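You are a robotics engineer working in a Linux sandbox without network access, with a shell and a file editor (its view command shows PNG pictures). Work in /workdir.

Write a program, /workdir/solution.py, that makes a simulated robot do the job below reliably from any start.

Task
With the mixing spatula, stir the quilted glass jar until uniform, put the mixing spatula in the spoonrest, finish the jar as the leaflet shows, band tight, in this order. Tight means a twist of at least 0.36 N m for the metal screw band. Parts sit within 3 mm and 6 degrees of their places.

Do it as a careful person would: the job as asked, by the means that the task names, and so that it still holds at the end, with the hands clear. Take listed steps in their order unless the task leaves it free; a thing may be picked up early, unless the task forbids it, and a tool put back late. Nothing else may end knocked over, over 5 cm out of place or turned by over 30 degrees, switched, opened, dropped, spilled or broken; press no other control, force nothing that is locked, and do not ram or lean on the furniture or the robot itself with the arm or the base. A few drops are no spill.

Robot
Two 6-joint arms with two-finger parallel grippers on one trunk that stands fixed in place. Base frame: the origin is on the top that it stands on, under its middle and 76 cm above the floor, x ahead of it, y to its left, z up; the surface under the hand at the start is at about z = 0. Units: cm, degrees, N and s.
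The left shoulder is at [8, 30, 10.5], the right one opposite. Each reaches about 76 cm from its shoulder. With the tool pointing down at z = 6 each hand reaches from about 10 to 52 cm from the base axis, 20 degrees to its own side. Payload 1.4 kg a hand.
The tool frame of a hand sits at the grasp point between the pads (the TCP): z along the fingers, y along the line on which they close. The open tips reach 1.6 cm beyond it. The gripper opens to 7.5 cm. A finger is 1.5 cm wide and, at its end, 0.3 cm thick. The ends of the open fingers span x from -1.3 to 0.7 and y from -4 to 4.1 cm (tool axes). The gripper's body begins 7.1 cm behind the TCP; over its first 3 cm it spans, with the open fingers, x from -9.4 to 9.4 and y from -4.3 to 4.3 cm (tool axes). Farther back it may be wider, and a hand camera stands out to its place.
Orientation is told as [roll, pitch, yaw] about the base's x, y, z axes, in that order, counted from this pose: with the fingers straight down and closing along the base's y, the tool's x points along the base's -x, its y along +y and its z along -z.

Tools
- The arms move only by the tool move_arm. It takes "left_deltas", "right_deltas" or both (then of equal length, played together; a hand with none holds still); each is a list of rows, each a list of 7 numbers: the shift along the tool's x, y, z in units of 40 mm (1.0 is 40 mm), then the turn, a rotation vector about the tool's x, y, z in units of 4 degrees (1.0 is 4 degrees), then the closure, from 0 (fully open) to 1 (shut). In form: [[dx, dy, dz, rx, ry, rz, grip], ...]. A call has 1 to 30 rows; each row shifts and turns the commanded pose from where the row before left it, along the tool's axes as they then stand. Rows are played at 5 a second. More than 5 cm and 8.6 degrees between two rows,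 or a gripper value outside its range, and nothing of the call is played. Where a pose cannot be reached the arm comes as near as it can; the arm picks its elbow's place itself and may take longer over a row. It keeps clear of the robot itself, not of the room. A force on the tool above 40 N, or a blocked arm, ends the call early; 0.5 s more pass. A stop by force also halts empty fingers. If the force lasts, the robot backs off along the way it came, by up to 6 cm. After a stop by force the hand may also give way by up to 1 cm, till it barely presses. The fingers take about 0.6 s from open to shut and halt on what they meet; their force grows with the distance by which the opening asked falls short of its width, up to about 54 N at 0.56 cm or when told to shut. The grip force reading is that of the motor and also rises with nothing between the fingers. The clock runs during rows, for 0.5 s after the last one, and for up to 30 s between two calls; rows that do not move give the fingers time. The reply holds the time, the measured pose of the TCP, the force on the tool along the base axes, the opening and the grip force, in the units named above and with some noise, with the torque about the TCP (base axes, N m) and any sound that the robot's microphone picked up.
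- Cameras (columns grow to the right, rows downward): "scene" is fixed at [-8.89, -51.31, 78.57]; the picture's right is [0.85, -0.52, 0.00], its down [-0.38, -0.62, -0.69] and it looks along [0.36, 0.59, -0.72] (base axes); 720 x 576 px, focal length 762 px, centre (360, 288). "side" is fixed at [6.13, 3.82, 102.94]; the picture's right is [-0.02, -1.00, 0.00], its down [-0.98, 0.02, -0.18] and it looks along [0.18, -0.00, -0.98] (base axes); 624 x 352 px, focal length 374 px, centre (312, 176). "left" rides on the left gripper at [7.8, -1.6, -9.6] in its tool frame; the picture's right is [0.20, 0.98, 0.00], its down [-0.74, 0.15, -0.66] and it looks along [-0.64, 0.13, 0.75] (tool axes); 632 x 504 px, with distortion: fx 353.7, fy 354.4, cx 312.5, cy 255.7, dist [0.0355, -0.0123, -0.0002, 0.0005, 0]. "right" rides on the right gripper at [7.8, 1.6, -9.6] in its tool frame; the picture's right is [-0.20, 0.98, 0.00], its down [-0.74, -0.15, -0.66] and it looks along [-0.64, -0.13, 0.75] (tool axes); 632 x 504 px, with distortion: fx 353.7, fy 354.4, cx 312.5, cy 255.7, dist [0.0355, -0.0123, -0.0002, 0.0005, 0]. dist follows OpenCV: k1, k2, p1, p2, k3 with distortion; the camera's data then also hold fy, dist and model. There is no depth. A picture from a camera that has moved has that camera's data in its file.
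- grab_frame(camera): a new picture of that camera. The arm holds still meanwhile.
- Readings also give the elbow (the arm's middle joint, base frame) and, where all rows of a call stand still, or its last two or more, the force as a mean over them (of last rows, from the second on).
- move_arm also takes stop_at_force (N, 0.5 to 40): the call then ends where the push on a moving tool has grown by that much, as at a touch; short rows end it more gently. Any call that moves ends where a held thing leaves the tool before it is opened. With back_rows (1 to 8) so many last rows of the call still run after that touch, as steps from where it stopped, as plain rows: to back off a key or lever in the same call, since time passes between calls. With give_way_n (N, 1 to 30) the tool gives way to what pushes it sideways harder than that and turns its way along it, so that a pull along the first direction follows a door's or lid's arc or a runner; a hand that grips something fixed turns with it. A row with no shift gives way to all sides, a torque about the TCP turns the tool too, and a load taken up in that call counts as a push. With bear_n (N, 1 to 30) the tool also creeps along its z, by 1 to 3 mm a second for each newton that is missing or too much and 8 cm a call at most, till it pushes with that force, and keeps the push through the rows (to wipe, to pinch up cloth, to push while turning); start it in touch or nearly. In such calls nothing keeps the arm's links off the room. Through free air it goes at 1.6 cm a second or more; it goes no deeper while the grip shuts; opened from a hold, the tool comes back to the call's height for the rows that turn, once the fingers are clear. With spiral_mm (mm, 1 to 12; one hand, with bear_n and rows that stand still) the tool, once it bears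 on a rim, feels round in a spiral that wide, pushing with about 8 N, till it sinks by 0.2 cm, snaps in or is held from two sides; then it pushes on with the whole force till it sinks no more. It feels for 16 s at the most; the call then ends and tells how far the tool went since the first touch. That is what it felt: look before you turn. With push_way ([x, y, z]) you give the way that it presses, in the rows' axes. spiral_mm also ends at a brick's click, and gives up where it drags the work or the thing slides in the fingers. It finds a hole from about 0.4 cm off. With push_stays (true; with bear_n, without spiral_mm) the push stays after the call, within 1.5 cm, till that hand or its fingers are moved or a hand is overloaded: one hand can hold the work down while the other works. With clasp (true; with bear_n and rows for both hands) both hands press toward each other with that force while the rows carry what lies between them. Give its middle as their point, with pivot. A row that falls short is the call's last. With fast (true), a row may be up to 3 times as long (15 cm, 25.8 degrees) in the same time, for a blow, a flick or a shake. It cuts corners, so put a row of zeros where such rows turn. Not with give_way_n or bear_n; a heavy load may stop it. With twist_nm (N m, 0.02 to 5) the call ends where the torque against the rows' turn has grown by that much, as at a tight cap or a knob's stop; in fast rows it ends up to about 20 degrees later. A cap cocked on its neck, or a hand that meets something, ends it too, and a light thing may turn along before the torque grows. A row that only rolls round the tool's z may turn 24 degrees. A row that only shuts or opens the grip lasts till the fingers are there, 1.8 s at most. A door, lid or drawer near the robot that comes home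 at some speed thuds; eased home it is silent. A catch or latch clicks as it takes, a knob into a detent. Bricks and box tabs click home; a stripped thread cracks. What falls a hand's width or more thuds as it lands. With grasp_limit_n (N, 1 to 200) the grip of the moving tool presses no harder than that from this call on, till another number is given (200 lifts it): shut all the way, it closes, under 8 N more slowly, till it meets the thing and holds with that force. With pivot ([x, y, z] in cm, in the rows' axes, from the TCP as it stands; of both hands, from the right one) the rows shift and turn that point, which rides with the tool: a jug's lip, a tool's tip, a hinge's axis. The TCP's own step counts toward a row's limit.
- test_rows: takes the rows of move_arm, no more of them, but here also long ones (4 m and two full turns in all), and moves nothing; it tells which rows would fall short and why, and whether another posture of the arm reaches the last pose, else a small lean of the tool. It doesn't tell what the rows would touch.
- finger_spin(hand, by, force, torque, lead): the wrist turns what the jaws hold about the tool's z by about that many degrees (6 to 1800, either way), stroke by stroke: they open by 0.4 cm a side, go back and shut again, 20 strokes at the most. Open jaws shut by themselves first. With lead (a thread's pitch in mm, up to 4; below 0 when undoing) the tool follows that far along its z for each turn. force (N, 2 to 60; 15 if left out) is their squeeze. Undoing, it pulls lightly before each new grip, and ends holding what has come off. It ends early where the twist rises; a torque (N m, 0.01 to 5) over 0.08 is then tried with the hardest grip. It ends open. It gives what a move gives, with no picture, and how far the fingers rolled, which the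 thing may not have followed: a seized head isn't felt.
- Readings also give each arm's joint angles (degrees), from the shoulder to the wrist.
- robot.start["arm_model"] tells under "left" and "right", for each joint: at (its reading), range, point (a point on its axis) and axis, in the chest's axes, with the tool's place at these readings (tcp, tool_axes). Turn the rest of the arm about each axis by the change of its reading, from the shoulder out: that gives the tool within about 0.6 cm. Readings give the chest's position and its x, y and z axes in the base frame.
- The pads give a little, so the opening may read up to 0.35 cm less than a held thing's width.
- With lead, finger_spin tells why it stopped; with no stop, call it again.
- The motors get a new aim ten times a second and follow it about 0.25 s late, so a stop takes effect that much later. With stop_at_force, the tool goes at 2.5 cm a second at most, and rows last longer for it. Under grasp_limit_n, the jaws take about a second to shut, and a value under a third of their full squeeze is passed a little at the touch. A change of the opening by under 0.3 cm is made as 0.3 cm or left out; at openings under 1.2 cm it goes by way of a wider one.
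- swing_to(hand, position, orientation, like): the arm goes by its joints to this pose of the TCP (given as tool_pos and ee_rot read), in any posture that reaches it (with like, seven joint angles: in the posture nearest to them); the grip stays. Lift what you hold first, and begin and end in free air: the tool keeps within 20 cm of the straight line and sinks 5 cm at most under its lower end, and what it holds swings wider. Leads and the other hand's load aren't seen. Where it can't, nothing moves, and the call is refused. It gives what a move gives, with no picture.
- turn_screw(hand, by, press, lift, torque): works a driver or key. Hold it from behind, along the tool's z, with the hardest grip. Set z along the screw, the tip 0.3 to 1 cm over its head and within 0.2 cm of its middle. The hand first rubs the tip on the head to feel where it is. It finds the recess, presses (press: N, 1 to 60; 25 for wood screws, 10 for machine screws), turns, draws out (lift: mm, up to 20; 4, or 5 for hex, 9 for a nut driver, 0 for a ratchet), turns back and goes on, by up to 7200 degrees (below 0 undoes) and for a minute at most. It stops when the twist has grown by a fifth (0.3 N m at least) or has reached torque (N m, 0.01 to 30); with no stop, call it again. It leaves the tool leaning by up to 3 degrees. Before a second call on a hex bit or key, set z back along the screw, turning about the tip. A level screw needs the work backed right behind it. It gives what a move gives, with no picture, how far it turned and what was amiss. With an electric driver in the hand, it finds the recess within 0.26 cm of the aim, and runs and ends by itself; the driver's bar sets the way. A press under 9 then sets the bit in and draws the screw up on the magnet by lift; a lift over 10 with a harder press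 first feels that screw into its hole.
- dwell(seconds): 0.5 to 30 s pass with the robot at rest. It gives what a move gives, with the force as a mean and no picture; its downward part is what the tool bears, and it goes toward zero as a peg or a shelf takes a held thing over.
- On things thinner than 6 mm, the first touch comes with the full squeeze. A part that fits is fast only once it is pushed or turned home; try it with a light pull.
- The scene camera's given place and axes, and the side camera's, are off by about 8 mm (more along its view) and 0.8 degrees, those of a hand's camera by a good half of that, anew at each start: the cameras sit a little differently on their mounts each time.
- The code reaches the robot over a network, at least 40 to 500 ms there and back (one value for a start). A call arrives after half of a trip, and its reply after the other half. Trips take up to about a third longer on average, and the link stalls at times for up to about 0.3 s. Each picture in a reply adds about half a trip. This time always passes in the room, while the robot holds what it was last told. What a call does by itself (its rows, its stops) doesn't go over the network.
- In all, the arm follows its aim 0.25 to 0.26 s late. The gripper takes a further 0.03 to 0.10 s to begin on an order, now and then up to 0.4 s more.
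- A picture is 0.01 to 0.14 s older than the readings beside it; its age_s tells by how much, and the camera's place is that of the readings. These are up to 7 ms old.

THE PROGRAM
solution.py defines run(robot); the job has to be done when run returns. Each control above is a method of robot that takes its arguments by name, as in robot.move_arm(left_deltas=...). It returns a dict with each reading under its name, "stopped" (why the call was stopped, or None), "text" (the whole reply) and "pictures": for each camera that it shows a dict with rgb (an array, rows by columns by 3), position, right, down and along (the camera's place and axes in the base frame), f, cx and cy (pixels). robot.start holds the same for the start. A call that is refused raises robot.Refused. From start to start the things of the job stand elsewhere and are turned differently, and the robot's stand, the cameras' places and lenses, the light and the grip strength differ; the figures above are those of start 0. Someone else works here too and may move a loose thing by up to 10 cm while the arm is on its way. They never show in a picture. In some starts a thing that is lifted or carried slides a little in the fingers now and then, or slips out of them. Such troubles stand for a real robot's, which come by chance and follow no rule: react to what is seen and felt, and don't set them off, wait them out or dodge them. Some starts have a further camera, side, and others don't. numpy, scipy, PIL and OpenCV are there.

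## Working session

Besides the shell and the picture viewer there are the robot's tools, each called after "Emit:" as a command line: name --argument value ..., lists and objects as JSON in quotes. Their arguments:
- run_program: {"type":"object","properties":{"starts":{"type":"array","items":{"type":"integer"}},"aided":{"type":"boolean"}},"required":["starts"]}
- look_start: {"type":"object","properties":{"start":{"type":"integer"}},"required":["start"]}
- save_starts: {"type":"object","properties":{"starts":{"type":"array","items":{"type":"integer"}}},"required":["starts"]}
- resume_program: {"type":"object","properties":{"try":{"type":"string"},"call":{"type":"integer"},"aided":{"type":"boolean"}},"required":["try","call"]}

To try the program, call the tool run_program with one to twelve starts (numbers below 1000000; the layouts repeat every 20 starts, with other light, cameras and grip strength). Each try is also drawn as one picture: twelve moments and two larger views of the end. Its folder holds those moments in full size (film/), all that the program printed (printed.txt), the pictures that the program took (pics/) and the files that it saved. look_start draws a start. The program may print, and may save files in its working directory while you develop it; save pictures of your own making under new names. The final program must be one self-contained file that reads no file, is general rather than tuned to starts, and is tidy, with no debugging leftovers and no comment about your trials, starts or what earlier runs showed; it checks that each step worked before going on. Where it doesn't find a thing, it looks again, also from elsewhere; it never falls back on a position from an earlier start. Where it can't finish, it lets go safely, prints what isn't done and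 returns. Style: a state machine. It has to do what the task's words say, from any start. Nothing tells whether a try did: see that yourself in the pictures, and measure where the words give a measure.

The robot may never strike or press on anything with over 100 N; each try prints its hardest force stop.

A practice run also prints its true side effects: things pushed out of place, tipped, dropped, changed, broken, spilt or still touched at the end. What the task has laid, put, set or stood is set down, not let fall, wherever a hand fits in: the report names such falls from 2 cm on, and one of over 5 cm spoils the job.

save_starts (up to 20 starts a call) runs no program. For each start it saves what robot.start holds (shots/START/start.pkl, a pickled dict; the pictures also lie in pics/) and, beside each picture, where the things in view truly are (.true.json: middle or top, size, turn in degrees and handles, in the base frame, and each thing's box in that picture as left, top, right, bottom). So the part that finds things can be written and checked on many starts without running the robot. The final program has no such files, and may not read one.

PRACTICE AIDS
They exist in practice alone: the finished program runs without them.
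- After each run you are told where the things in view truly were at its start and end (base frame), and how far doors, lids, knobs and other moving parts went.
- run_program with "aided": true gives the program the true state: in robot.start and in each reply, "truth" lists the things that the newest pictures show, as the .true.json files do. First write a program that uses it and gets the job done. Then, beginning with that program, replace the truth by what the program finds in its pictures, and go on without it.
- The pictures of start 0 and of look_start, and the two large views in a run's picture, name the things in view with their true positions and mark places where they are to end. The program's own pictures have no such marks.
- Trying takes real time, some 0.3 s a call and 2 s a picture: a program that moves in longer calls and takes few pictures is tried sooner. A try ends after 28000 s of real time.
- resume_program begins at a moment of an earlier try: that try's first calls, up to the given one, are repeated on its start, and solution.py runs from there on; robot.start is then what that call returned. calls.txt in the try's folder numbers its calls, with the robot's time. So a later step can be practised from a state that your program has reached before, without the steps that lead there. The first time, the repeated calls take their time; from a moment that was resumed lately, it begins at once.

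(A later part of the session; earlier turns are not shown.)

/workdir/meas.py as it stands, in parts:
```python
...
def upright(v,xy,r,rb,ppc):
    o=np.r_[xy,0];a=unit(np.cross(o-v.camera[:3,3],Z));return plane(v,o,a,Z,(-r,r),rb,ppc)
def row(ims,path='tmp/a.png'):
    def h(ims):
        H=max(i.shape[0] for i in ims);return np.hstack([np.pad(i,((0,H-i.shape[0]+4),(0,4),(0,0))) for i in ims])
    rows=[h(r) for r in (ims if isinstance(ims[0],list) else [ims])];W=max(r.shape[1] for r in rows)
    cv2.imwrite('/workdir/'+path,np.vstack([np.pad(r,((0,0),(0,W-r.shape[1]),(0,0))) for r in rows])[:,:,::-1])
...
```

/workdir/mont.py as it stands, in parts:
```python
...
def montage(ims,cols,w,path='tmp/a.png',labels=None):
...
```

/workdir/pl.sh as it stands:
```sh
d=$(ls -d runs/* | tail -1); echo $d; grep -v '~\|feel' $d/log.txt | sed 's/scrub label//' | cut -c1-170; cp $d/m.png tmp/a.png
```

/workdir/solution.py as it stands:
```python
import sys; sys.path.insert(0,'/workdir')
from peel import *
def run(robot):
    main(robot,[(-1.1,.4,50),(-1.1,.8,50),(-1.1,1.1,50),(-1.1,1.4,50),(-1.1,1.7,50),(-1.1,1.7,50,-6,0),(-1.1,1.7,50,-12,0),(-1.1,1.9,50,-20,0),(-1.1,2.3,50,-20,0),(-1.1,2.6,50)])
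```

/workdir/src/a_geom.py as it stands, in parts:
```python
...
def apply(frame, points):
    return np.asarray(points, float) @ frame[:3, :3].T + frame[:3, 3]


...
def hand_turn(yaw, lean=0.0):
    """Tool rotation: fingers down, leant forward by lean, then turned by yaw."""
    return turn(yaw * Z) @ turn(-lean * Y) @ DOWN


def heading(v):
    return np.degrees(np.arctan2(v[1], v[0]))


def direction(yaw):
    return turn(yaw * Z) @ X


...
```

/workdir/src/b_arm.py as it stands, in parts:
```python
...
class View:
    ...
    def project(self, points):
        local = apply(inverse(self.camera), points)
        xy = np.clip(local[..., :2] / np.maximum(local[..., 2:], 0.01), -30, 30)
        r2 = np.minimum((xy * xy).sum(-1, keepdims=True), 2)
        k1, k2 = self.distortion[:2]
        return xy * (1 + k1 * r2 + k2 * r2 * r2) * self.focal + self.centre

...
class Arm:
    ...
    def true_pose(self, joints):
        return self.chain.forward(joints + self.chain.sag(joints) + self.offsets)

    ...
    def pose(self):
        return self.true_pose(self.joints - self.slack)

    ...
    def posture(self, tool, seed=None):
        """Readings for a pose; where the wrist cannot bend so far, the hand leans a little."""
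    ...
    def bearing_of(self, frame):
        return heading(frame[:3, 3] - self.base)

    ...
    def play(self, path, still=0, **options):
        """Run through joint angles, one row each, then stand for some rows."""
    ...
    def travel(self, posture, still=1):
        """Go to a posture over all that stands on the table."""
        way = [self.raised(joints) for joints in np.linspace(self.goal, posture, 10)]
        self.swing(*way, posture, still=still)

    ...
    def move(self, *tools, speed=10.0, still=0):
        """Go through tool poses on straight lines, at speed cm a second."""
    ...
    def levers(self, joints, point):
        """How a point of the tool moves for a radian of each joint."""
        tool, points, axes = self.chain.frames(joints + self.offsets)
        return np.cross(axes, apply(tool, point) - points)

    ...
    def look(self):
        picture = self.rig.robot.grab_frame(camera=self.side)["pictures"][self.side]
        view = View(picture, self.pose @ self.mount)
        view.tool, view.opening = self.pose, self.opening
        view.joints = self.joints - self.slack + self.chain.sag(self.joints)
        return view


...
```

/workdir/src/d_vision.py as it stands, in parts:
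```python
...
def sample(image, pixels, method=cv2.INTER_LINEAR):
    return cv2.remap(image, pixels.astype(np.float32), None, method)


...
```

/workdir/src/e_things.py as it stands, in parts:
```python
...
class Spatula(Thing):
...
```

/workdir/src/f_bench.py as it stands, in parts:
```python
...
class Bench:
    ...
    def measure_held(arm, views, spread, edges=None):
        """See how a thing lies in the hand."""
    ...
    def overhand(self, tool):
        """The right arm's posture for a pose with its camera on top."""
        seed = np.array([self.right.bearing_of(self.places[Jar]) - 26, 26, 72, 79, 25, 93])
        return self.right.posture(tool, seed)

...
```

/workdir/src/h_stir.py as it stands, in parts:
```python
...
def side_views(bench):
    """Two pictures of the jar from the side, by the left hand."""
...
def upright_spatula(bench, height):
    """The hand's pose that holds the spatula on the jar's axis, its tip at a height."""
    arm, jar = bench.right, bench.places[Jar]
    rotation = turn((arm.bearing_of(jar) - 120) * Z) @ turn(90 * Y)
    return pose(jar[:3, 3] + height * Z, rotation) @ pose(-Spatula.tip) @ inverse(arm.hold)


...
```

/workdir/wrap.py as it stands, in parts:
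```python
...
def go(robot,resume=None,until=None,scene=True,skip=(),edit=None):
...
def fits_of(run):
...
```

```bash
cd /workdir; for s in 0 13 14; do sed -n '/== take the label/,$p' runs/052_start$s/log.txt | grep -v '~\|feel' | sed 's/scrub label//' | cut -c1-170; done; python - <<'E'
import cv2,numpy as np
cv2.imwrite('tmp/a.png',cv2.resize(np.vstack([cv2.imread(f'runs/052_start{s}/m.png') for s in(0,13,14)]),None,fx=.8,fy=.8))
E
```

```text
== take the label call 62 t 92.9 02:57:27
   fit 21 label  ['l68'] [43.29 30.86  3.59] y0 t0 q0.80 d0.27 T [43.4, 30.4, 3.9] 
   one_sided 70 0.01
== stick the label on call 70 t 147.2 02:58:33
(-1.1, 0.4, 50) tip [-1.06 -0.72  0.41] F [ 1.34  0.5  -2.28] M [ 0.09 -0.04  0.  ] Fr [ 0.  1. 26.]  [43.4, 30.4, 4.3] y-90.0 t0
(-1.1, 0.8, 50) tip [-1.16 -0.75  0.45] F [ 2.97  0.08 -4.28] M [ 0.09 -0.04  0.04] Fr [ 0.  1. 26.]  [43.3, 30.4, 4.3] y-90.0 t0
(-1.1, 1.1, 50) tip [-1.21 -0.76  0.48] F [ 3.02  0.01 -4.97] M [ 0.12 -0.05  0.07] Fr [ 0.  1. 26.]  [43.3, 30.4, 4.3] y-90.0 t0
(-1.1, 1.4, 50) tip [-1.31 -0.76  0.47] F [ 3.75 -0.07 -5.57] M [ 0.1  -0.03  0.14] Fr [ 0.  1. 26.]  [43.1, 30.4, 4.3] y-89.0 t0
(-1.1, 1.7, 50) tip [-1.48 -0.76  0.46] F [ 3.94 -0.04 -6.01] M [ 0.08 -0.04  0.16] Fr [ 0.  0. 26.]  [43.0, 30.4, 4.3] y-89.0 t0
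(-1.1, 1.7, 50, -6, 0) tip [-1.29 -0.76  1.46] F [-0.37 -0.33 -0.44] M [ 0.04 -0.01 -0.01] Fr [ 1.  1. 26.]  [43.1, 30.3, 5.3] y-88.0 t22
(-1.1, 1.7, 50, -12, 0) tip [-1.39 -0.8   1.4 ] F [ 0.62 -0.19 -0.56] M [ 0.03 -0.01 -0.01] Fr [ 0.  1. 26.]  [43.0, 30.3, 5.2] y-88.0 t22
(-1.1, 1.9, 50, -20, 0) tip [-1.24 -0.7   1.81] F [ 0.37 -0.4  -0.59] M [ 0.03 -0.01 -0.04] Fr [ 0.  1. 26.]  [43.1, 30.3, 5.5] y-88.0 t27
(-1.1, 2.3, 50, -20, 0) tip [-1.27 -0.72  2.07] F [ 0.21 -0.3  -1.13] M [ 0.01 -0.02  0.05] Fr [ 0.  1. 26.]  [43.1, 30.3, 5.7] y-88.0 t28
(-1.1, 2.6, 50) tip [-1.13 -0.75  2.36] F [-0.79  0.3  -0.2 ] M [-0.04  0.   -0.04] Fr [ 0.  1. 26.]  [43.3, 30.4, 6.2] y-88.0 t23
end call 100 t 173.4 03:00:21 support [np.int64(3440), np.int64(1934)]
== take the label call 62 t 96.3 02:57:31
   fit 21 label  ['l68'] [44.23 28.94  3.54] y-2 t0 q0.86 d0.09 T [43.4, 30.4, 3.9] 
   one_sided 70 0.0
== stick the label on call 70 t 151.8 02:58:42
(-1.1, 0.4, 50) tip [-1.24 -0.67  0.41] F [-0.05  0.15 -0.68] M [-0.03 -0.02  0.01] Fr [-1. -0. 25.]  [43.4, 30.4, 4.2] y-90.0 t13
(-1.1, 0.8, 50) tip [-1.36 -0.63  0.66] F [-0.17  0.14 -0.74] M [ 0.    0.   -0.01] Fr [-1.  0. 25.]  [43.2, 30.4, 4.5] y-90.0 t12
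(-1.1, 1.1, 50) tip [-1.16 -0.68  1.06] F [-0.05  0.12 -1.34] M [ 0.01 -0.03  0.  ] Fr [-0. -0. 25.]  [43.5, 30.4, 4.8] y-90.0 t10
(-1.1, 1.4, 50) tip [-1.23 -0.67  1.33] F [ 0.29  0.38 -1.12] M [-0.01 -0.02  0.04] Fr [-1.  0. 25.]  [43.4, 30.4, 5.1] y-90.0 t10
(-1.1, 1.7, 50) tip [-1.26 -0.67  1.6 ] F [-0.12  0.37 -1.04] M [-0.01 -0.02  0.01] Fr [-1. -0. 25.]  [43.4, 30.4, 5.4] y-90.0 t10
(-1.1, 1.7, 50, -6, 0) tip [-1.19 -0.77  1.78] F [ 1.02 -0.63  0.16] M [ 0.05 -0.03  0.01] Fr [-1.  0. 25.]  [43.5, 30.1, 5.6] y-90.0 t12
(-1.1, 1.7, 50, -12, 0) tip [-1.11 -0.9   1.8 ] F [ 1.31 -0.47  0.02] M [0.03 0.   0.04] Fr [-1.  0. 25.]  [43.5, 30.1, 5.6] y-90.0 t16
(-1.1, 1.9, 50, -20, 0) tip [-1.08 -0.74  1.99] F [ 0.82 -0.54 -0.09] M [ 0.03 -0.02  0.01] Fr [-0. -0. 25.]  [43.6, 30.1, 5.6] y-91.0 t22
(-1.1, 2.3, 50, -20, 0) tip [-1.35 -0.75  2.13] F [ 0.14 -0.32 -0.99] M [ 0.03 -0.03  0.02] Fr [-1. -0. 25.]  [43.3, 30.2, 5.7] y-90.0 t22
(-1.1, 2.6, 50) tip [-1.32 -0.73  2.23] F [-0.96  0.54 -0.18] M [-0.02 -0.02  0.02] Fr [-1.  0. 25.]  [43.3, 30.3, 6.0] y-90.0 t8
end call 100 t 178.9 03:00:14 support [np.int64(3079), np.int64(1320)]
== take the label call 62 t 95.1 02:57:19
   fit 21 label  ['l68'] [42.49 31.    3.67] y1 t0 q0.87 d0.13 T [43.4, 30.4, 3.9] 
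   one_sided 70 0.03
== stick the label on call 70 t 149.3 02:58:22
(-1.1, 0.4, 50) tip [-1.03 -0.85  0.37] F [ 1.26 -0.24 -2.69] M [ 0.01 -0.04 -0.03] Fr [-0. -0. 26.]  [43.4, 30.4, 4.3] y-90.0 t0
(-1.1, 0.8, 50) tip [-1.1  -0.84  0.43] F [ 3.06 -0.12 -4.37] M [0.05 0.   0.07] Fr [-0. -0. 26.]  [43.4, 30.4, 4.3] y-90.0 t0
(-1.1, 1.1, 50) tip [-1.18 -0.82  0.45] F [ 3.91 -0.29 -5.68] M [0.04 0.01 0.11] Fr [-1. -0. 26.]  [43.3, 30.4, 4.3] y-90.0 t0
(-1.1, 1.4, 50) tip [-1.33 -0.8   0.49] F [ 4.09 -0.52 -5.86] M [ 0.04 -0.03  0.14] Fr [-1. -0. 26.]  [43.1, 30.5, 4.3] y-89.0 t0
(-1.1, 1.7, 50) tip [-1.5  -0.78  0.46] F [ 4.03 -0.17 -6.05] M [ 0.03 -0.03  0.23] Fr [-1. -0. 26.]  [42.9, 30.5, 4.3] y-89.0 t0
(-1.1, 1.7, 50, -6, 0) tip [-1.51 -0.8   1.36] F [ 0.2  -0.16 -0.77] M [0.02 0.   0.  ] Fr [-0. -0. 26.]  [42.8, 30.5, 5.3] y-87.0 t28
(-1.1, 1.7, 50, -12, 0) tip [-1.48 -0.72  1.37] F [ 0.25 -0.11 -0.57] M [0.02 0.01 0.  ] Fr [-0.  0. 26.]  [42.9, 30.6, 5.2] y-87.0 t28
(-1.1, 1.9, 50, -20, 0) tip [-1.22 -0.65  1.86] F [ 0.17 -0.39 -0.66] M [0.03 0.02 0.  ] Fr [-0.  0. 26.]  [43.1, 30.5, 5.6] y-87.0 t31
(-1.1, 2.3, 50, -20, 0) tip [-1.18 -0.67  2.17] F [ 0.21 -0.32 -0.72] M [ 0.02 -0.01 -0.01] Fr [-1.  0. 26.]  [43.2, 30.5, 5.9] y-87.0 t31
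(-1.1, 2.6, 50) tip [-1.27 -0.89  2.34] F [-0.98  0.54 -0.62] M [-0.05  0.04  0.  ] Fr [-1. -0. 26.]  [43.0, 30.4, 6.4] y-87.0 t29
end call 100 t 176.7 02:59:58 support [np.int64(2612), np.int64(1842)]
```

View /workdir/tmp/a.png

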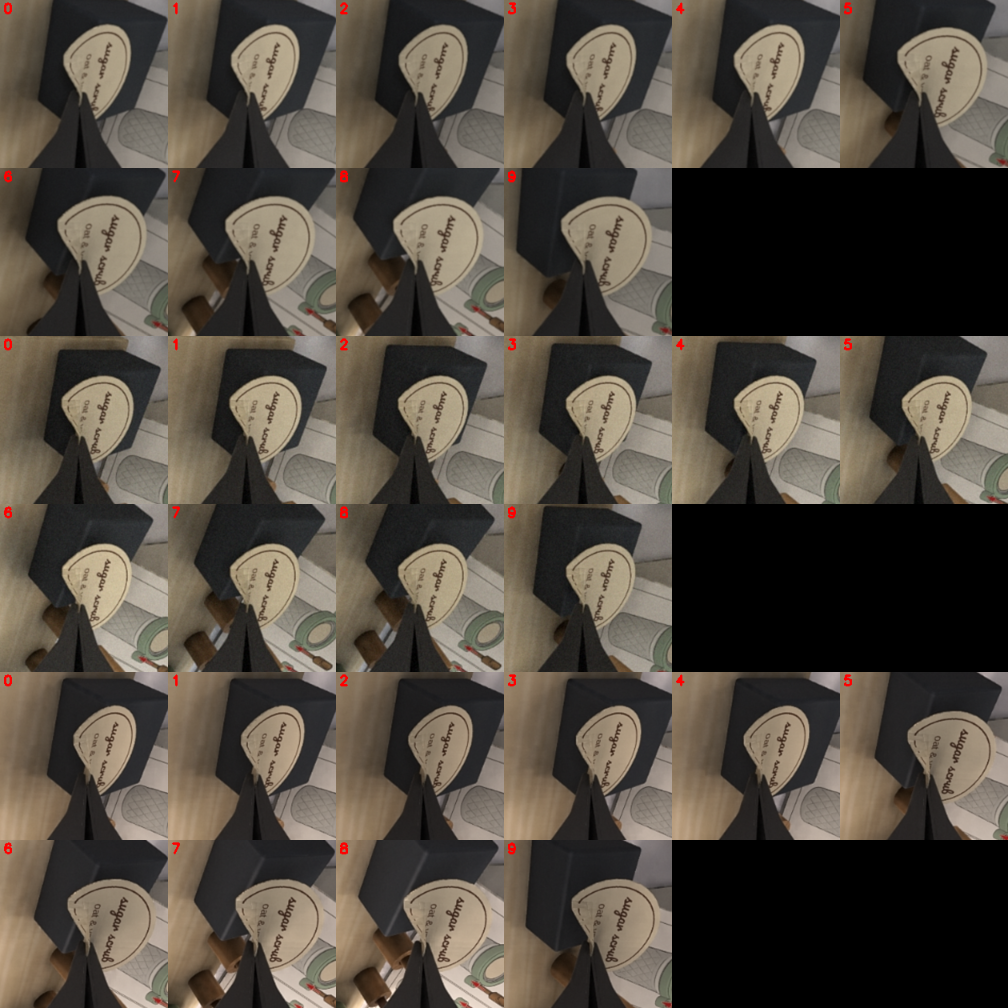

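```bash
cd /workdir
python - <<'E'
from wrap import *
ims=[];un=[]
for run,ks in(('049_start5',(26,29)),('049_start14',(31,34))):
    fits,V=fits_of(run)
    for k in ks:
        f=fits[k];v=V[f['views'][0]]
        ims.append(upright(v,f['F'][:2,3],4,(-3,12.5),38)); 
        a=np.radians(np.arange(-80,80,.52)+heading(v.camera[:3,3]-f['F'][:3,3]));z=np.arange(10.2,0,-.03)
        r=np.interp(z,[.6,7],[3,3.2])
        P=f['F'][:3,3]+np.stack([np.outer(r,np.cos(a)),np.outer(r,np.sin(a)),z[:,None]+0*a],-1)
        un.append(sample(v.rgb,v.project(P),cv2.INTER_CUBIC));print(v.camera[:3,3]-f['F'][:3,3])
row([ims,un])
E
```

```text
[-6.45 23.16 16.93]
[-23.66   5.87  17.09]
[-6.42 22.34 16.37]
[-23.14   6.48  16.84]
```

View /workdir/tmp/a.png

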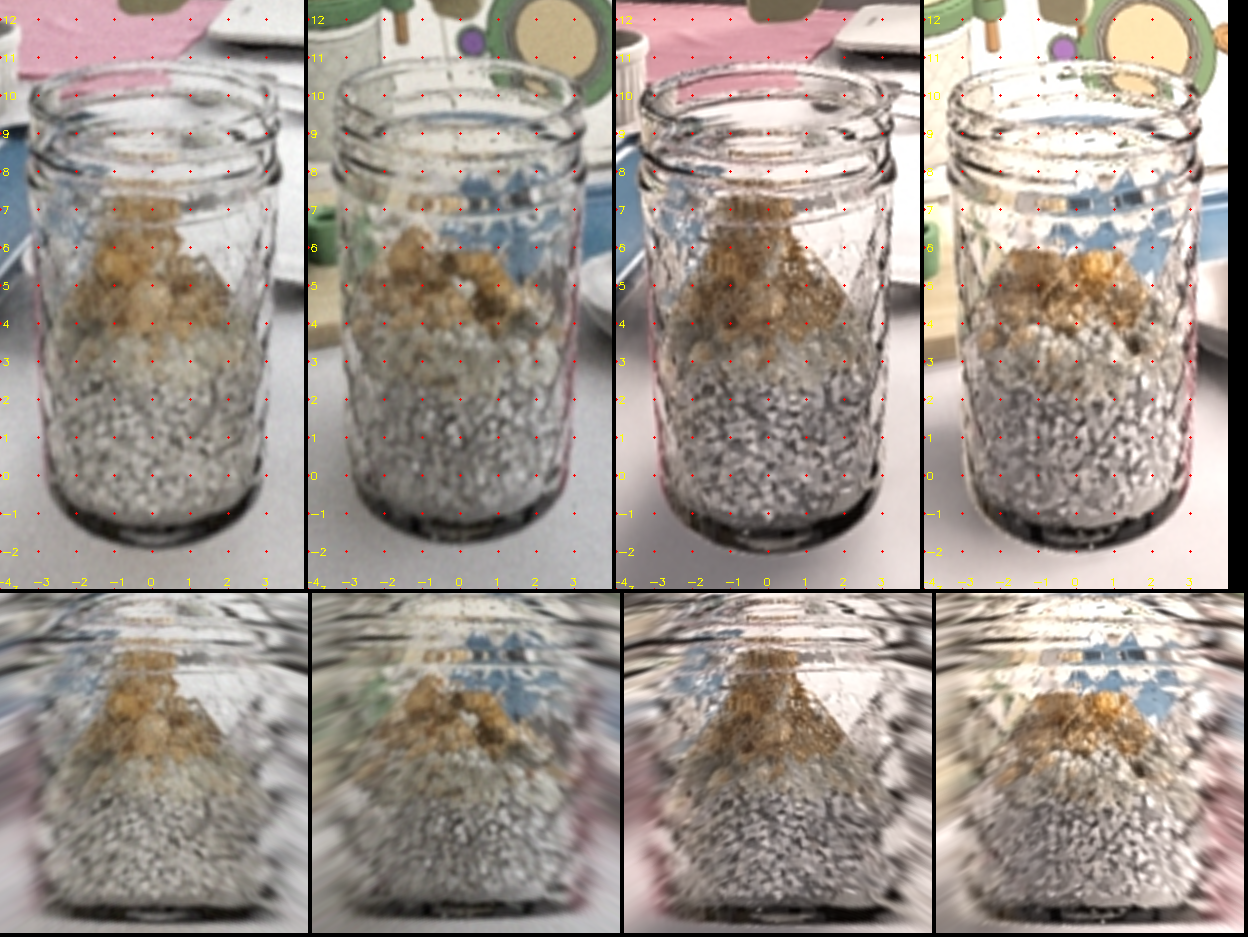

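```bash
cd /workdir && cat mixlab.py | head -70; for r in 010 011 012 013 014 015 016; do d=$(ls -d runs/${r}_* | head -1); echo $d $(ls $d | tr '\n' ' ') $(ls $d/pics | wc -l); done; grep -h . runs/014_*/log.txt | cut -c1-200 | head -20
```

```text
from dev import *
from meas import upright,plane
def mixrun(robot,P):
    d=load('009_start8/in',robot);rig=d['rig'];R=rig.robot;arm=rig.right;L=rig.left
    ims=[];V=[];tipl=d['tipl'];c=shifted(d['c'],[-.1,-.15,0]);tip0=apply(c,tipl);n=direction(120);u=direction(30)
    def snap(a,top=False):
        v=a.look();V.append(v);im=plane(v,[30.6,5.1,4.5],X,Y,(-3.5,3.5),(-3.5,3.5),45,0) if top else upright(v,[31.1,5.1],3.5,(-.5,6.5),45);ims.append(im)
        if top: log(len(ims)//2-1,R.t,R.say('spatula','quilted'),'F',arm.force)
    try:
        L.anchor();arm.anchor();q=arm.joints_for(shifted(c,10*Z),arm.goal)
        qs=L.joints_for(pose([26.5,10.5,12.5],hand_turn(-50,25)));qs=L.joints_for(pose([27.5,9.8,6.5],hand_turn(-50,40)));qa=L.goal.copy()
        qt=L.joints_for(view_pose(L,[31.1,5.1,5],-Z,20.5,60,(0,-.45)))
        for p in P:
            p=np.array([(list(x)+[0,0])[:5] for x in p]);p=np.vstack([np.linspace(np.zeros(5),p[0],6),p,np.linspace(p[-1],np.zeros(5),6)])
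            arm.move(c,speed=5);arm.play(postures(arm,tip0,tipl,p));arm.move(c,shifted(c,10*Z),speed=5)
            arm.swing(q-[35,0,0,0,0,0],still=1);L.swing(qs,still=2);snap(L);L.swing(qa)
            L.shift([0,0,7],speed=10);qm=L.goal.copy();L.swing(qt,still=2);snap(L,True);L.swing(qm,qa)
            arm.swing(q,still=1)
        save('out',rig,c=c,V=V,**{k:d[k] for k in ('hold','up','mid','tipl')})
    finally: montage(ims[0::2]+ims[1::2],len(ims)//2,315,'m.png')
S=lambda a:np.sin(np.radians(a));C=lambda a:np.cos(np.radians(a))
def screw(turns,way=1,a=1.2,b=1.8,step=20,lag=90,m=1.8,h=-.5):
    return [(a*C(t),b*S(t),h,m*C(t-way*lag)-a*C(t),m*S(t-way*lag)-b*S(t)) for t in way*np.arange(0,360*turns+1,step)]
def fold(k,h=-.5):
    out=[]
    for i in range(k):
        s=(-1)**i;a=(0,.7,-.7)[i%3];b=(1.9,1.4,1.4)[i%3]
        key=np.array([(a,-s*b,4.5,0,0),(a,-s*b,h,0,0),(a,s*b,h,0,-s*min(2*b,3.0)),(a,s*b,4.5,0,-s*min(2*b,3.0)),(a,s*b,4.5,0,0)])
        for p,q,m in zip(key,key[1:],(4,6,4,5)): out+=list(np.linspace(p,q,m+1)[1:])
    return out

def postures(arm,tip0,tipl,P,lam=25):
    q=arm.goal;Q=[]
    for a,b,h,ta,tb in P:
        for _ in range(3):
            yaw=q[0]+arm.offsets[0]-90;n=direction(yaw+180);u=direction(yaw+90)
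            ax=unit(ta*u+tb*n+8.5*Z);Rr=turn(np.degrees(np.cross(Z,ax)))@hand_turn(yaw,lam-90)
            q=arm.joints_for(pose(tip0+a*u+b*n+h*Z-Rr@tipl,Rr),Q[-1] if Q else arm.goal)
        Q.append(q)
    return Q
runs/010_start8 calls.txt film film.png log.txt m.png pics printed.txt solution.py 4
runs/011_start8 calls.txt film film.png log.txt m.png out.pkl pics printed.txt solution.py 18
runs/012_start8 calls.txt film film.png log.txt m.png out.pkl pics printed.txt solution.py 34
runs/013_start8 calls.txt film film.png log.txt pics printed.txt solution.py 2
runs/014_start8 calls.txt film film.png log.txt m.png out.pkl pics printed.txt solution.py 18
runs/015_start8 calls.txt film film.png log.txt m.png pics printed.txt solution.py 6
runs/016_start8 calls.txt film film.png printed.txt solution.py 0
0 228.7 spatula [47.0, -15.7, 20.9] y-72.0 t89 | quilted [31.1, 5.1, 5.1] y-90.0 t0 F [ 0.43  0.58 -0.2 ]
1 313.8 spatula [46.9, -15.9, 20.9] y-82.0 t88 | quilted [31.2, 5.2, 5.1] y-89.0 t0 F [-0.5   0.5   0.19]
2 399.2 spatula [46.9, -15.7, 20.9] y-75.0 t88 | quilted [31.1, 5.3, 5.1] y-89.0 t0 F [-1.01  0.55 -0.4 ]
3 484.6 spatula [47.0, -15.7, 20.9] y-67.0 t89 | quilted [31.1, 5.3, 5.1] y-89.0 t0 F [-0.44  0.23 -0.62]
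saved out call 167ls: cannot access 'runs/016_start8/pics': No such file or directory
```

```bash
cd /workdir && tail -n 3 runs/012_start8/solution.py runs/014_start8/solution.py | cut -c1-250; grep -h . runs/012_*/log.txt | cut -c1-130 | head; python - <<'E'
import cv2,numpy as np
a=cv2.imread('runs/012_start8/m.png');b=cv2.imread('runs/014_start8/m.png');print(a.shape,b.shape)
a=cv2.resize(a,(1260,int(a.shape[0]*1260/a.shape[1])),interpolation=cv2.INTER_AREA)
cv2.imwrite('tmp/a.png',np.vstack([a,b]))
E
```

```text
==> runs/012_start8/solution.py <==
            arm.move(c,shifted(c,10*Z),speed=5)
        save('out',rig,c=c,V=V,**{k:d[k] for k in ('hold','up','mid','tipl')})
    finally: montage(ims[0:8:2]+ims[1:8:2]+ims[8::2]+ims[9::2],4,300,'m.png')

==> runs/014_start8/solution.py <==
import sys; sys.path.insert(0,'/workdir')
from mixlab import *
def run(robot): mixrun(robot,[fold(12)]*4)
[20.69 11.18 92.66 74.53 72.31 81.8 ]
0 spatula [46.9, -15.5, 20.8] y76.0 t90 | quilted [31.1, 5.1, 5.1] y-90.0 t0 F [ 0.28 -0.58  0.68] [ 0.1  -0.18 -0.25 -0.68 -0.05 
1 spatula [46.8, -15.5, 20.9] y152.0 t90 | quilted [31.1, 5.1, 5.1] y-90.0 t0 F [-1.12  0.75 -0.74] [ 0.05 -0.21 -0.25 -0.68  0.95
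2 spatula [46.9, -15.5, 20.8] y154.0 t90 | quilted [31.1, 5.1, 5.1] y-90.0 t0 F [-0.3   0.24 -0.26] [ 0.15 -0.13 -0.32 -0.69  1.07
3 spatula [47.0, -15.6, 20.8] y169.0 t90 | quilted [31.1, 5.1, 5.1] y-90.0 t0 F [-1.28  1.   -0.69] [ 0.16 -0.22 -0.3  -0.78  0.9 
4 spatula [46.9, -15.5, 20.8] y143.0 t90 | quilted [31.1, 5.1, 5.1] y-90.0 t0 F [-1.35  0.78 -0.77] [ 0.05 -0.22 -0.28 -0.68  0.99
5 spatula [47.0, -15.6, 20.7] y160.0 t90 | quilted [31.1, 5.1, 5.1] y-90.0 t0 F [-0.3   0.39 -0.08] [ 0.2  -0.23 -0.41 -0.78  0.98
6 spatula [46.9, -15.6, 20.8] y95.0 t90 | quilted [31.1, 5.1, 5.1] y-90.0 t0 F [-1.68  0.63 -0.87] [ 0.1  -0.29 -0.27 -0.76  0.73 
7 spatula [46.9, -15.5, 20.8] y141.0 t90 | quilted [31.1, 5.1, 5.1] y-90.0 t0 F [ 0.15  0.27 -0.01] [ 0.11 -0.15 -0.25 -0.77  0.82
saved out call 205
(1200, 1200, 3) (630, 1260, 3)
```

View /workdir/tmp/a.png

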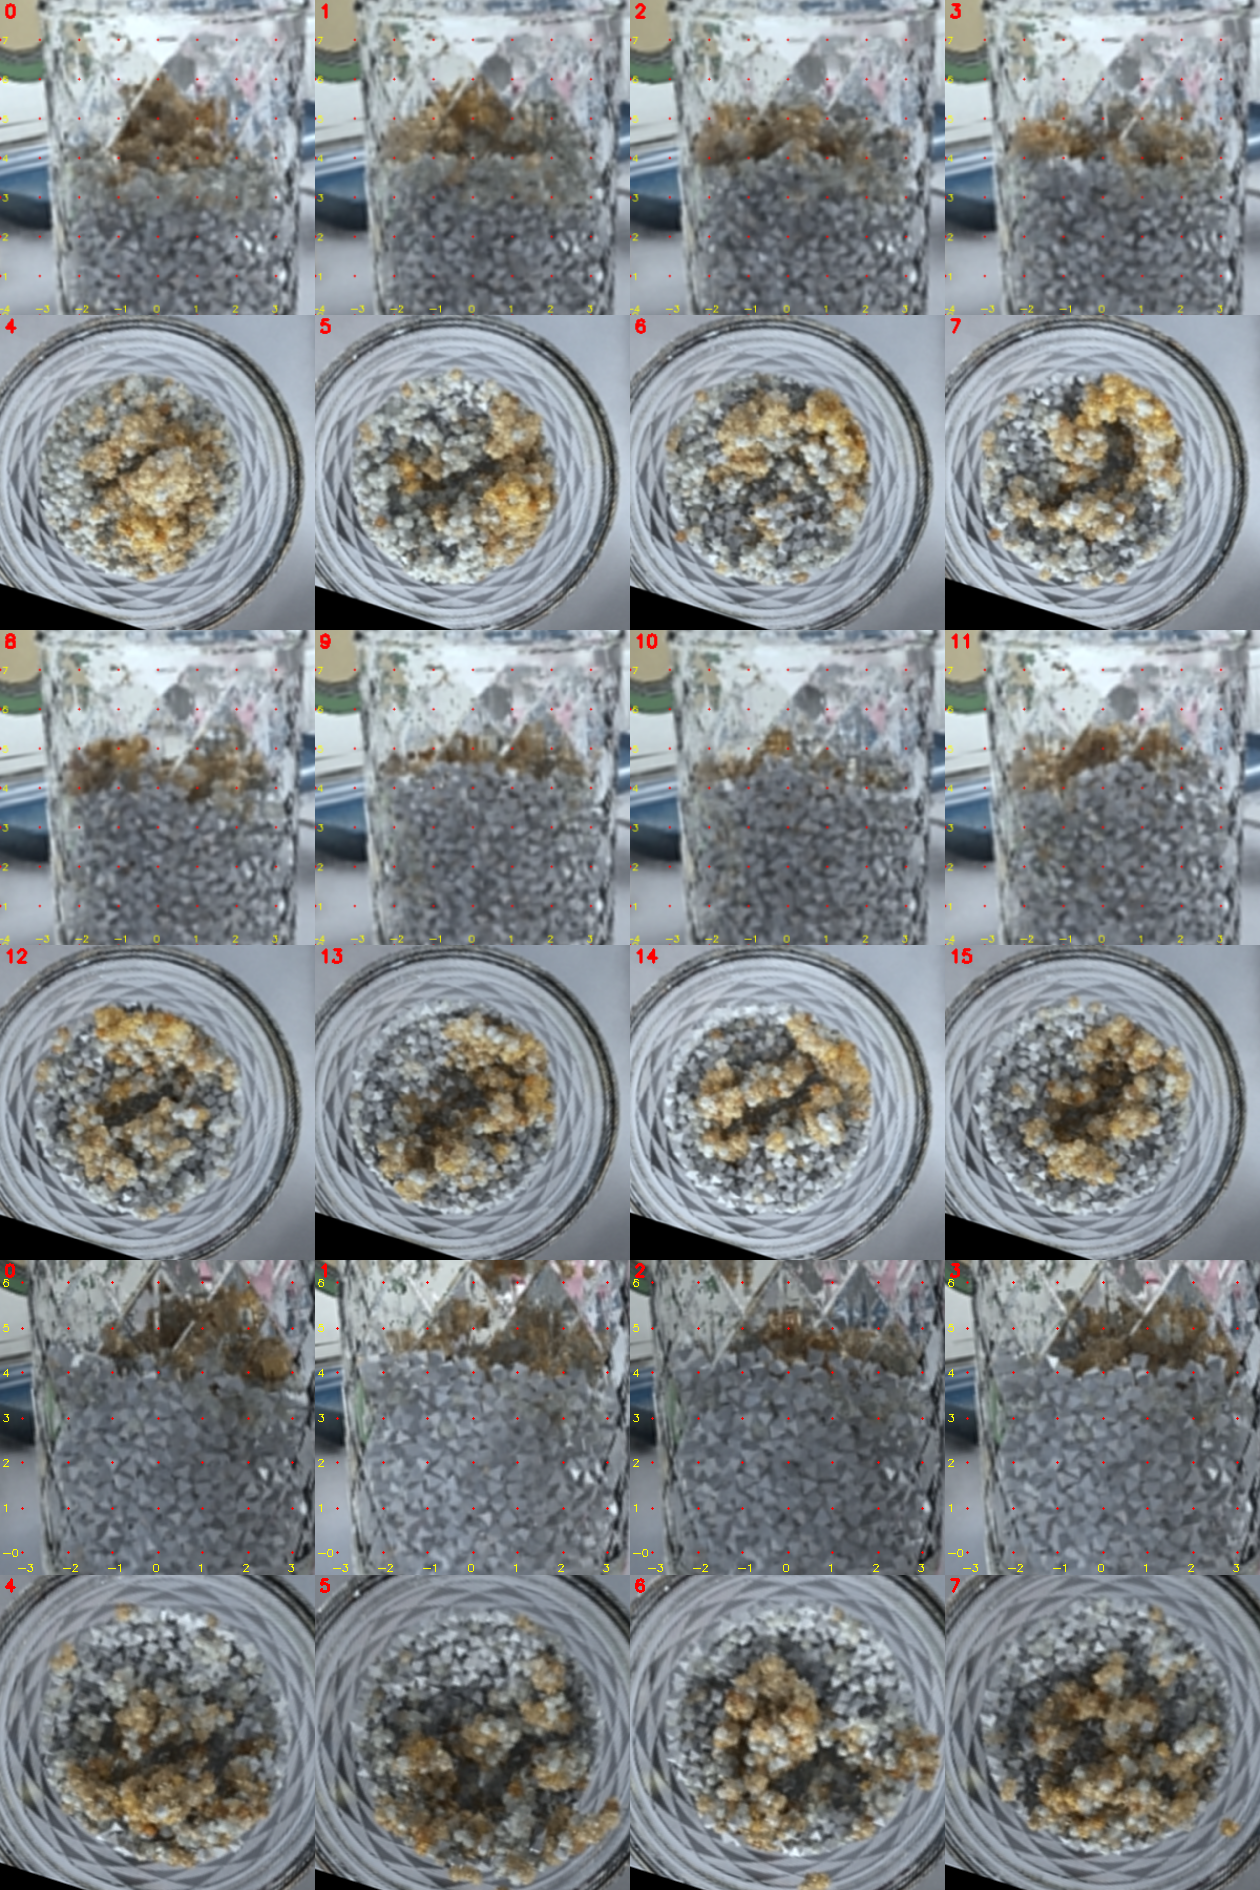

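```bash
cd /workdir
grep -n "arange\|linspace" runs/012_start8/solution.py | cut -c1-200; for s in 0 13; do sed -n '/== stir/,/== lay/p' runs/049_start$s/log.txt | cut -c1-140; done
cat > stirlab.py <<'E'
from wrap import *
def tipT(R):
    t=R.T('spatula');return '%s t%s | jar %s y%s t%s'%(t['centre'],t.get('tilt'),R.T('quilted')['centre'],R.T('quilted')['yaw'],R.T('quilted').get('tilt'))
def lab(bench,pats):
    arm,L=bench.right,bench.left;R=bench.rig.robot;ims=[]
    arm.travel(bench.overhand(upright_spatula(bench, 12)))
    views = side_views(bench)
    bench.measure_held(arm, views, (0.4, 0.3, 0.5, 0, 4, 2))
    tip=apply(arm.hold,Spatula.tip);jar=bench.places[Jar]
    st=lambda t:log(t,R.t,'tip',apply(arm.pose,tip)-jar[:3,3],'tilt',(arm.pose@arm.hold)[:2,0]*57.3,tipT(R),arm.force.round(1),time.strftime('%T'))
    yaw=L.bearing_of(jar)
    L.travel(L.posture(pose(jar[:3,3]+8*Z-7.5*direction(yaw),hand_turn(yaw,40))))
    def snap(): ims.append(upright(L.look(),jar[:2,3],3.5,(-1,12),40));montage(ims,5,280,'m.png')
    arm.move(upright_spatula(bench, 11.5), speed=5);st('over');snap()
    arm.move(upright_spatula(bench, 1.5), speed=4);st('in');q=arm.goal
    J=np.linalg.inv(np.radians(arm.levers(q,tip))[:3]);log(q,J)
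    for rows,turns,way,a,b in pats:
        an=np.linspace(0,2*np.pi*turns,rows*turns+1);ramp=np.minimum(1,np.minimum(an,an[::-1])/3)
        P=ramp[:,None]*np.c_[0*an,a*np.cos(an),way*b*np.sin(an)]@(arm.true_pose(q)@arm.hold)[:3,:3].T
        arm.play(q+np.c_[P@J,0*P]);st((rows,turns,way,a,b));snap()
def main(robot,pats,resume):
    STATES['stir']=(lambda b,t:lab(b,pats),Spatula,'lay the spatula in the spoonrest')
    go(robot,resume,until='lay the spatula in the spoonrest',scene=False)
E
cat > solution.py <<'E'
import sys; sys.path.insert(0,'/workdir')
from stirlab import *
def run(robot):
    main(robot,[(7,4,1,.8,1.2),(7,4,-1,.95,1.45),(7,4,1,1.1,1.7),(7,4,-1,1.1,1.7),(7,4,1,1.25,1.85),(7,4,-1,1.25,1.85),(7,4,1,1.4,2.0)],'049_start14/c135')
E
python -c "import solution"
```

```text
== stir call 72 t 138.7 01:43:31
   fit 23 jar  ['l75', 'l77'] [30.99  5.23 -0.26] y0 t0 q0.56 d0.08 T [31.1, 5.1, 5.1] 
   tint 77 0.29
   fit 24 spatula _held ['l75', 'l77'] [31.27  5.6  20.28] y32 t90 q0.76 d0.56 T [31.2, 5.1, 20.5] 90
   fit 25 jar  ['l75', 'l79'] [30.98  5.24 -0.25] y0 t0 q0.56 d0.02 T [31.1, 5.1, 5.1] 
      ~ 82 jar [31.3  4.4  5.1] y-86 t0
   fit 26 jar  ['l86', 'l88'] [31.08  4.49 -0.3 ] y0 t0 q0.55 d0.76 T [31.3, 4.4, 5.1] 
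   tint 88 0.14
   fit 27 spatula _held ['l86', 'l88'] [31.01  4.99 20.2 ] y-97 t88 q0.75 d0.29 T [30.9, 4.6, 20.5] 88
== lay the spatula in the spoonrest call 89 t 183.1 01:45:47
== stir call 72 t 140.7 01:43:26
   fit 23 jar  ['l75', 'l77'] [31.04  4.25 -0.33] y0 t0 q0.61 d0.15 T [31.1, 5.1, 5.1] 
   tint 77 0.27
   fit 24 spatula _held ['l75', 'l77'] [30.85  4.08 20.67] y38 t90 q0.80 d0.30 T [30.8, 4.9, 21.0] 90
   fit 25 jar  ['l75', 'l79'] [31.04  4.25 -0.32] y0 t0 q0.61 d0.01 T [31.1, 5.1, 5.1] 
      ~ 82 jar [31.4  4.3  5.1] y-86 t0
   fit 26 jar  ['l86', 'l88'] [31.33  3.44 -0.34] y0 t0 q0.62 d0.86 T [31.4, 4.3, 5.1] 
   tint 88 0.06
   fit 27 spatula _held ['l86', 'l88'] [31.11  4.06 20.13] y-88 t88 q0.83 d0.31 T [31.0, 4.8, 20.5] 87
== lay the spatula in the spoonrest call 89 t 185.0 01:45:41
```

Emit:
resume_program --try "049_start14" --call 135 --aided true

```text
start 14: the program ran to its end; ended at 319 s after 24 calls; force stops 0; side effects: spatula is still touched; picture: runs/053_start14/film.png
truly, at the start (base frame, cm): mixing spatula middle [14.2, -15.1, 0.3], turned 22.0 degrees; quilted glass jar middle [31.1, 5.1, 5.1], turned -90.0 degrees; spoonrest inside top [42.0, -7.5, 0.4], turned -90.0 degrees; flat metal lid middle [20.1, 19.4, 2.1], turned -91.0 degrees; round scrub label middle [43.4, 30.4, 3.9], turned -90.0 degrees; jar collar middle [42.2, 12.1, 1.7], turned -90.0 degrees; small wooden scoop middle [46.6, 24.0, 4.5], turned -90.0 degrees; essential oil vial middle [46.6, 18.5, 3.6], turned -90.0 degrees; metal screw band middle [28.5, 24.9, 0.8], turned -60.0 degrees; jar finishing board middle [43.0, 19.5, 2.0], turned -90.0 degrees; lid middle [33.5, 41.5, 7.5], turned -80.0 degrees; vanilla cap middle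 [26.0, 34.5, 9.8], turned -78.0 degrees; medium measuring spoon middle [30.9, -25.0, 0.6], turned 7.0 degrees; small measuring spoon middle [29.1, -29.9, 0.5], turned -2.0 degrees; lavender oil bottle middle [33.5, 41.5, 4.0], turned -80.0 degrees; vanilla extract bottle middle [26.0, 34.5, 5.1], turned -78.0 degrees
truly, at the end (base frame, cm): mixing spatula middle [30.8, 6.0, 10.0], turned 116.0 degrees; quilted glass jar middle [30.5, 6.5, 5.1], turned -89.0 degrees; spoonrest inside top [42.0, -7.5, 0.4], turned -90.0 degrees; flat metal lid middle [20.1, 19.4, 2.1], turned -91.0 degrees; round scrub label middle [43.4, 30.4, 3.9], turned -90.0 degrees; jar collar middle [42.2, 12.1, 1.7], turned -90.0 degrees; small wooden scoop middle [46.6, 24.0, 4.5], turned -90.0 degrees; essential oil vial middle [46.6, 18.5, 3.6], turned -90.0 degrees; metal screw band middle [28.5, 24.9, 0.8], turned -60.0 degrees; wooden lid rest middle [20.1, 19.4, 1.0], turned -91.0 degrees; large measuring spoon middle [31.5, -4.2, 0.9], turned 20.0 degrees; spoonrest middle [42.0, -7.5, 0.6], turned -90.0 degrees; jar finishing board middle [43.0, 19.5, 2.0], turned -90.0 degrees; vanilla cap middle [26.0, 34.5, 9.8], turned -78.0 degrees; vanilla extract bottle middle [26.0, 34.5, 5.1], turned -78.0 degrees; jar leaflet middle [59.7, 7.8, 13.3], turned -91.0 degrees
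until 159
```

```bash
cd /workdir && sh pl.sh
```

```text
runs/053_start14
== stir call 135 t 0 03:09:44
   fit 0 jar  ['l139', 'l141'] [30.35  5.57  0.12] y0 t0 q0.63 d0.49 T [31.1, 5.1, 5.1] 
   fit 1 spatula _held ['l139', 'l141'] [29.93  5.56 20.49] y-147 t90 q0.76 d0.75 T [30.6, 4.9, 20.5] 91
over 268.3 tip [ 0.09 -0.08 11.32] tilt [ 0.25 -0.24] [31.0, 4.9, 20.2] t90 | jar [31.1, 5.1, 5.1] y-90.0 t0 [-1.3  0.2 -0.5] 03:10:23
in 271.8 tip [ 0.19 -0.04  1.43] tilt [ 0.64 -0.05] [31.2, 4.8, 10.3] t90 | jar [31.1, 5.1, 5.1] y-90.0 t0 [-0.2 -0.8  0.6] 03:10:47
[28.43 23.62 95.34 54.47 25.83 96.65] [[-0.73  0.96 -1.35]
 [ 1.28  1.41 -1.98]
 [ 0.   -1.9   0.49]]
(7, 4, 1, 0.8, 1.2) 278.2 tip [0.28 0.   1.31] tilt [ 0.5  -0.21] [31.2, 5.0, 10.1] t91 | jar [31.1, 5.0, 5.1] y-90.0 t0 [ 2.9  0.1 -0.3] 03:12:04
(7, 4, -1, 0.95, 1.45) 284.9 tip [ 0.05 -0.1   1.3 ] tilt [ 0.35 -0.25] [31.0, 5.1, 10.2] t93 | jar [30.8, 5.7, 5.1] y-84.0 t0 [1.  0.1 0.3] 03:13:22
(7, 4, 1, 1.1, 1.7) 291.6 tip [ 0.27 -0.17  1.04] tilt [ 0.47 -0.57] [31.1, 5.4, 9.9] t96 | jar [30.7, 5.9, 5.1] y-90.0 t0 [1.9 1.4 0. ] 03:14:39
(7, 4, -1, 1.1, 1.7) 298.3 tip [ 0.19 -0.16  1.15] tilt [ 0.32 -0.49] [31.0, 5.4, 10.1] t97 | jar [30.6, 6.2, 5.1] y-80.0 t0 [-1.2 -1.3  0.1] 03:16:02
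(7, 4, 1, 1.25, 1.85) 305.0 tip [ 0.16 -0.14  1.07] tilt [ 0.25 -0.53] [30.8, 5.7, 10.0] t99 | jar [30.7, 6.1, 5.1] y-90.0 t0 [ 0.9  0.5 -0.6] 03:17:27
(7, 4, -1, 1.25, 1.85) 311.8 tip [0.16 0.02 1.16] tilt [ 0.45 -0.31] [30.9, 5.7, 10.1] t98 | jar [30.6, 6.4, 5.1] y-74.0 t0 [-3.5 -0.7 -0.2] 03:18:54
(7, 4, 1, 1.4, 2.0) 318.5 tip [ 0.19 -0.01  1.05] tilt [ 0.11 -0.54] [30.8, 6.0, 10.0] t100 | jar [30.5, 6.5, 5.1] y-89.0 t0 [ 2.4  1.7 -0.1] 03:20:16
end call 159 t 318.5 03:20:18 support [np.int64(2608), np.int64(1840)]
```

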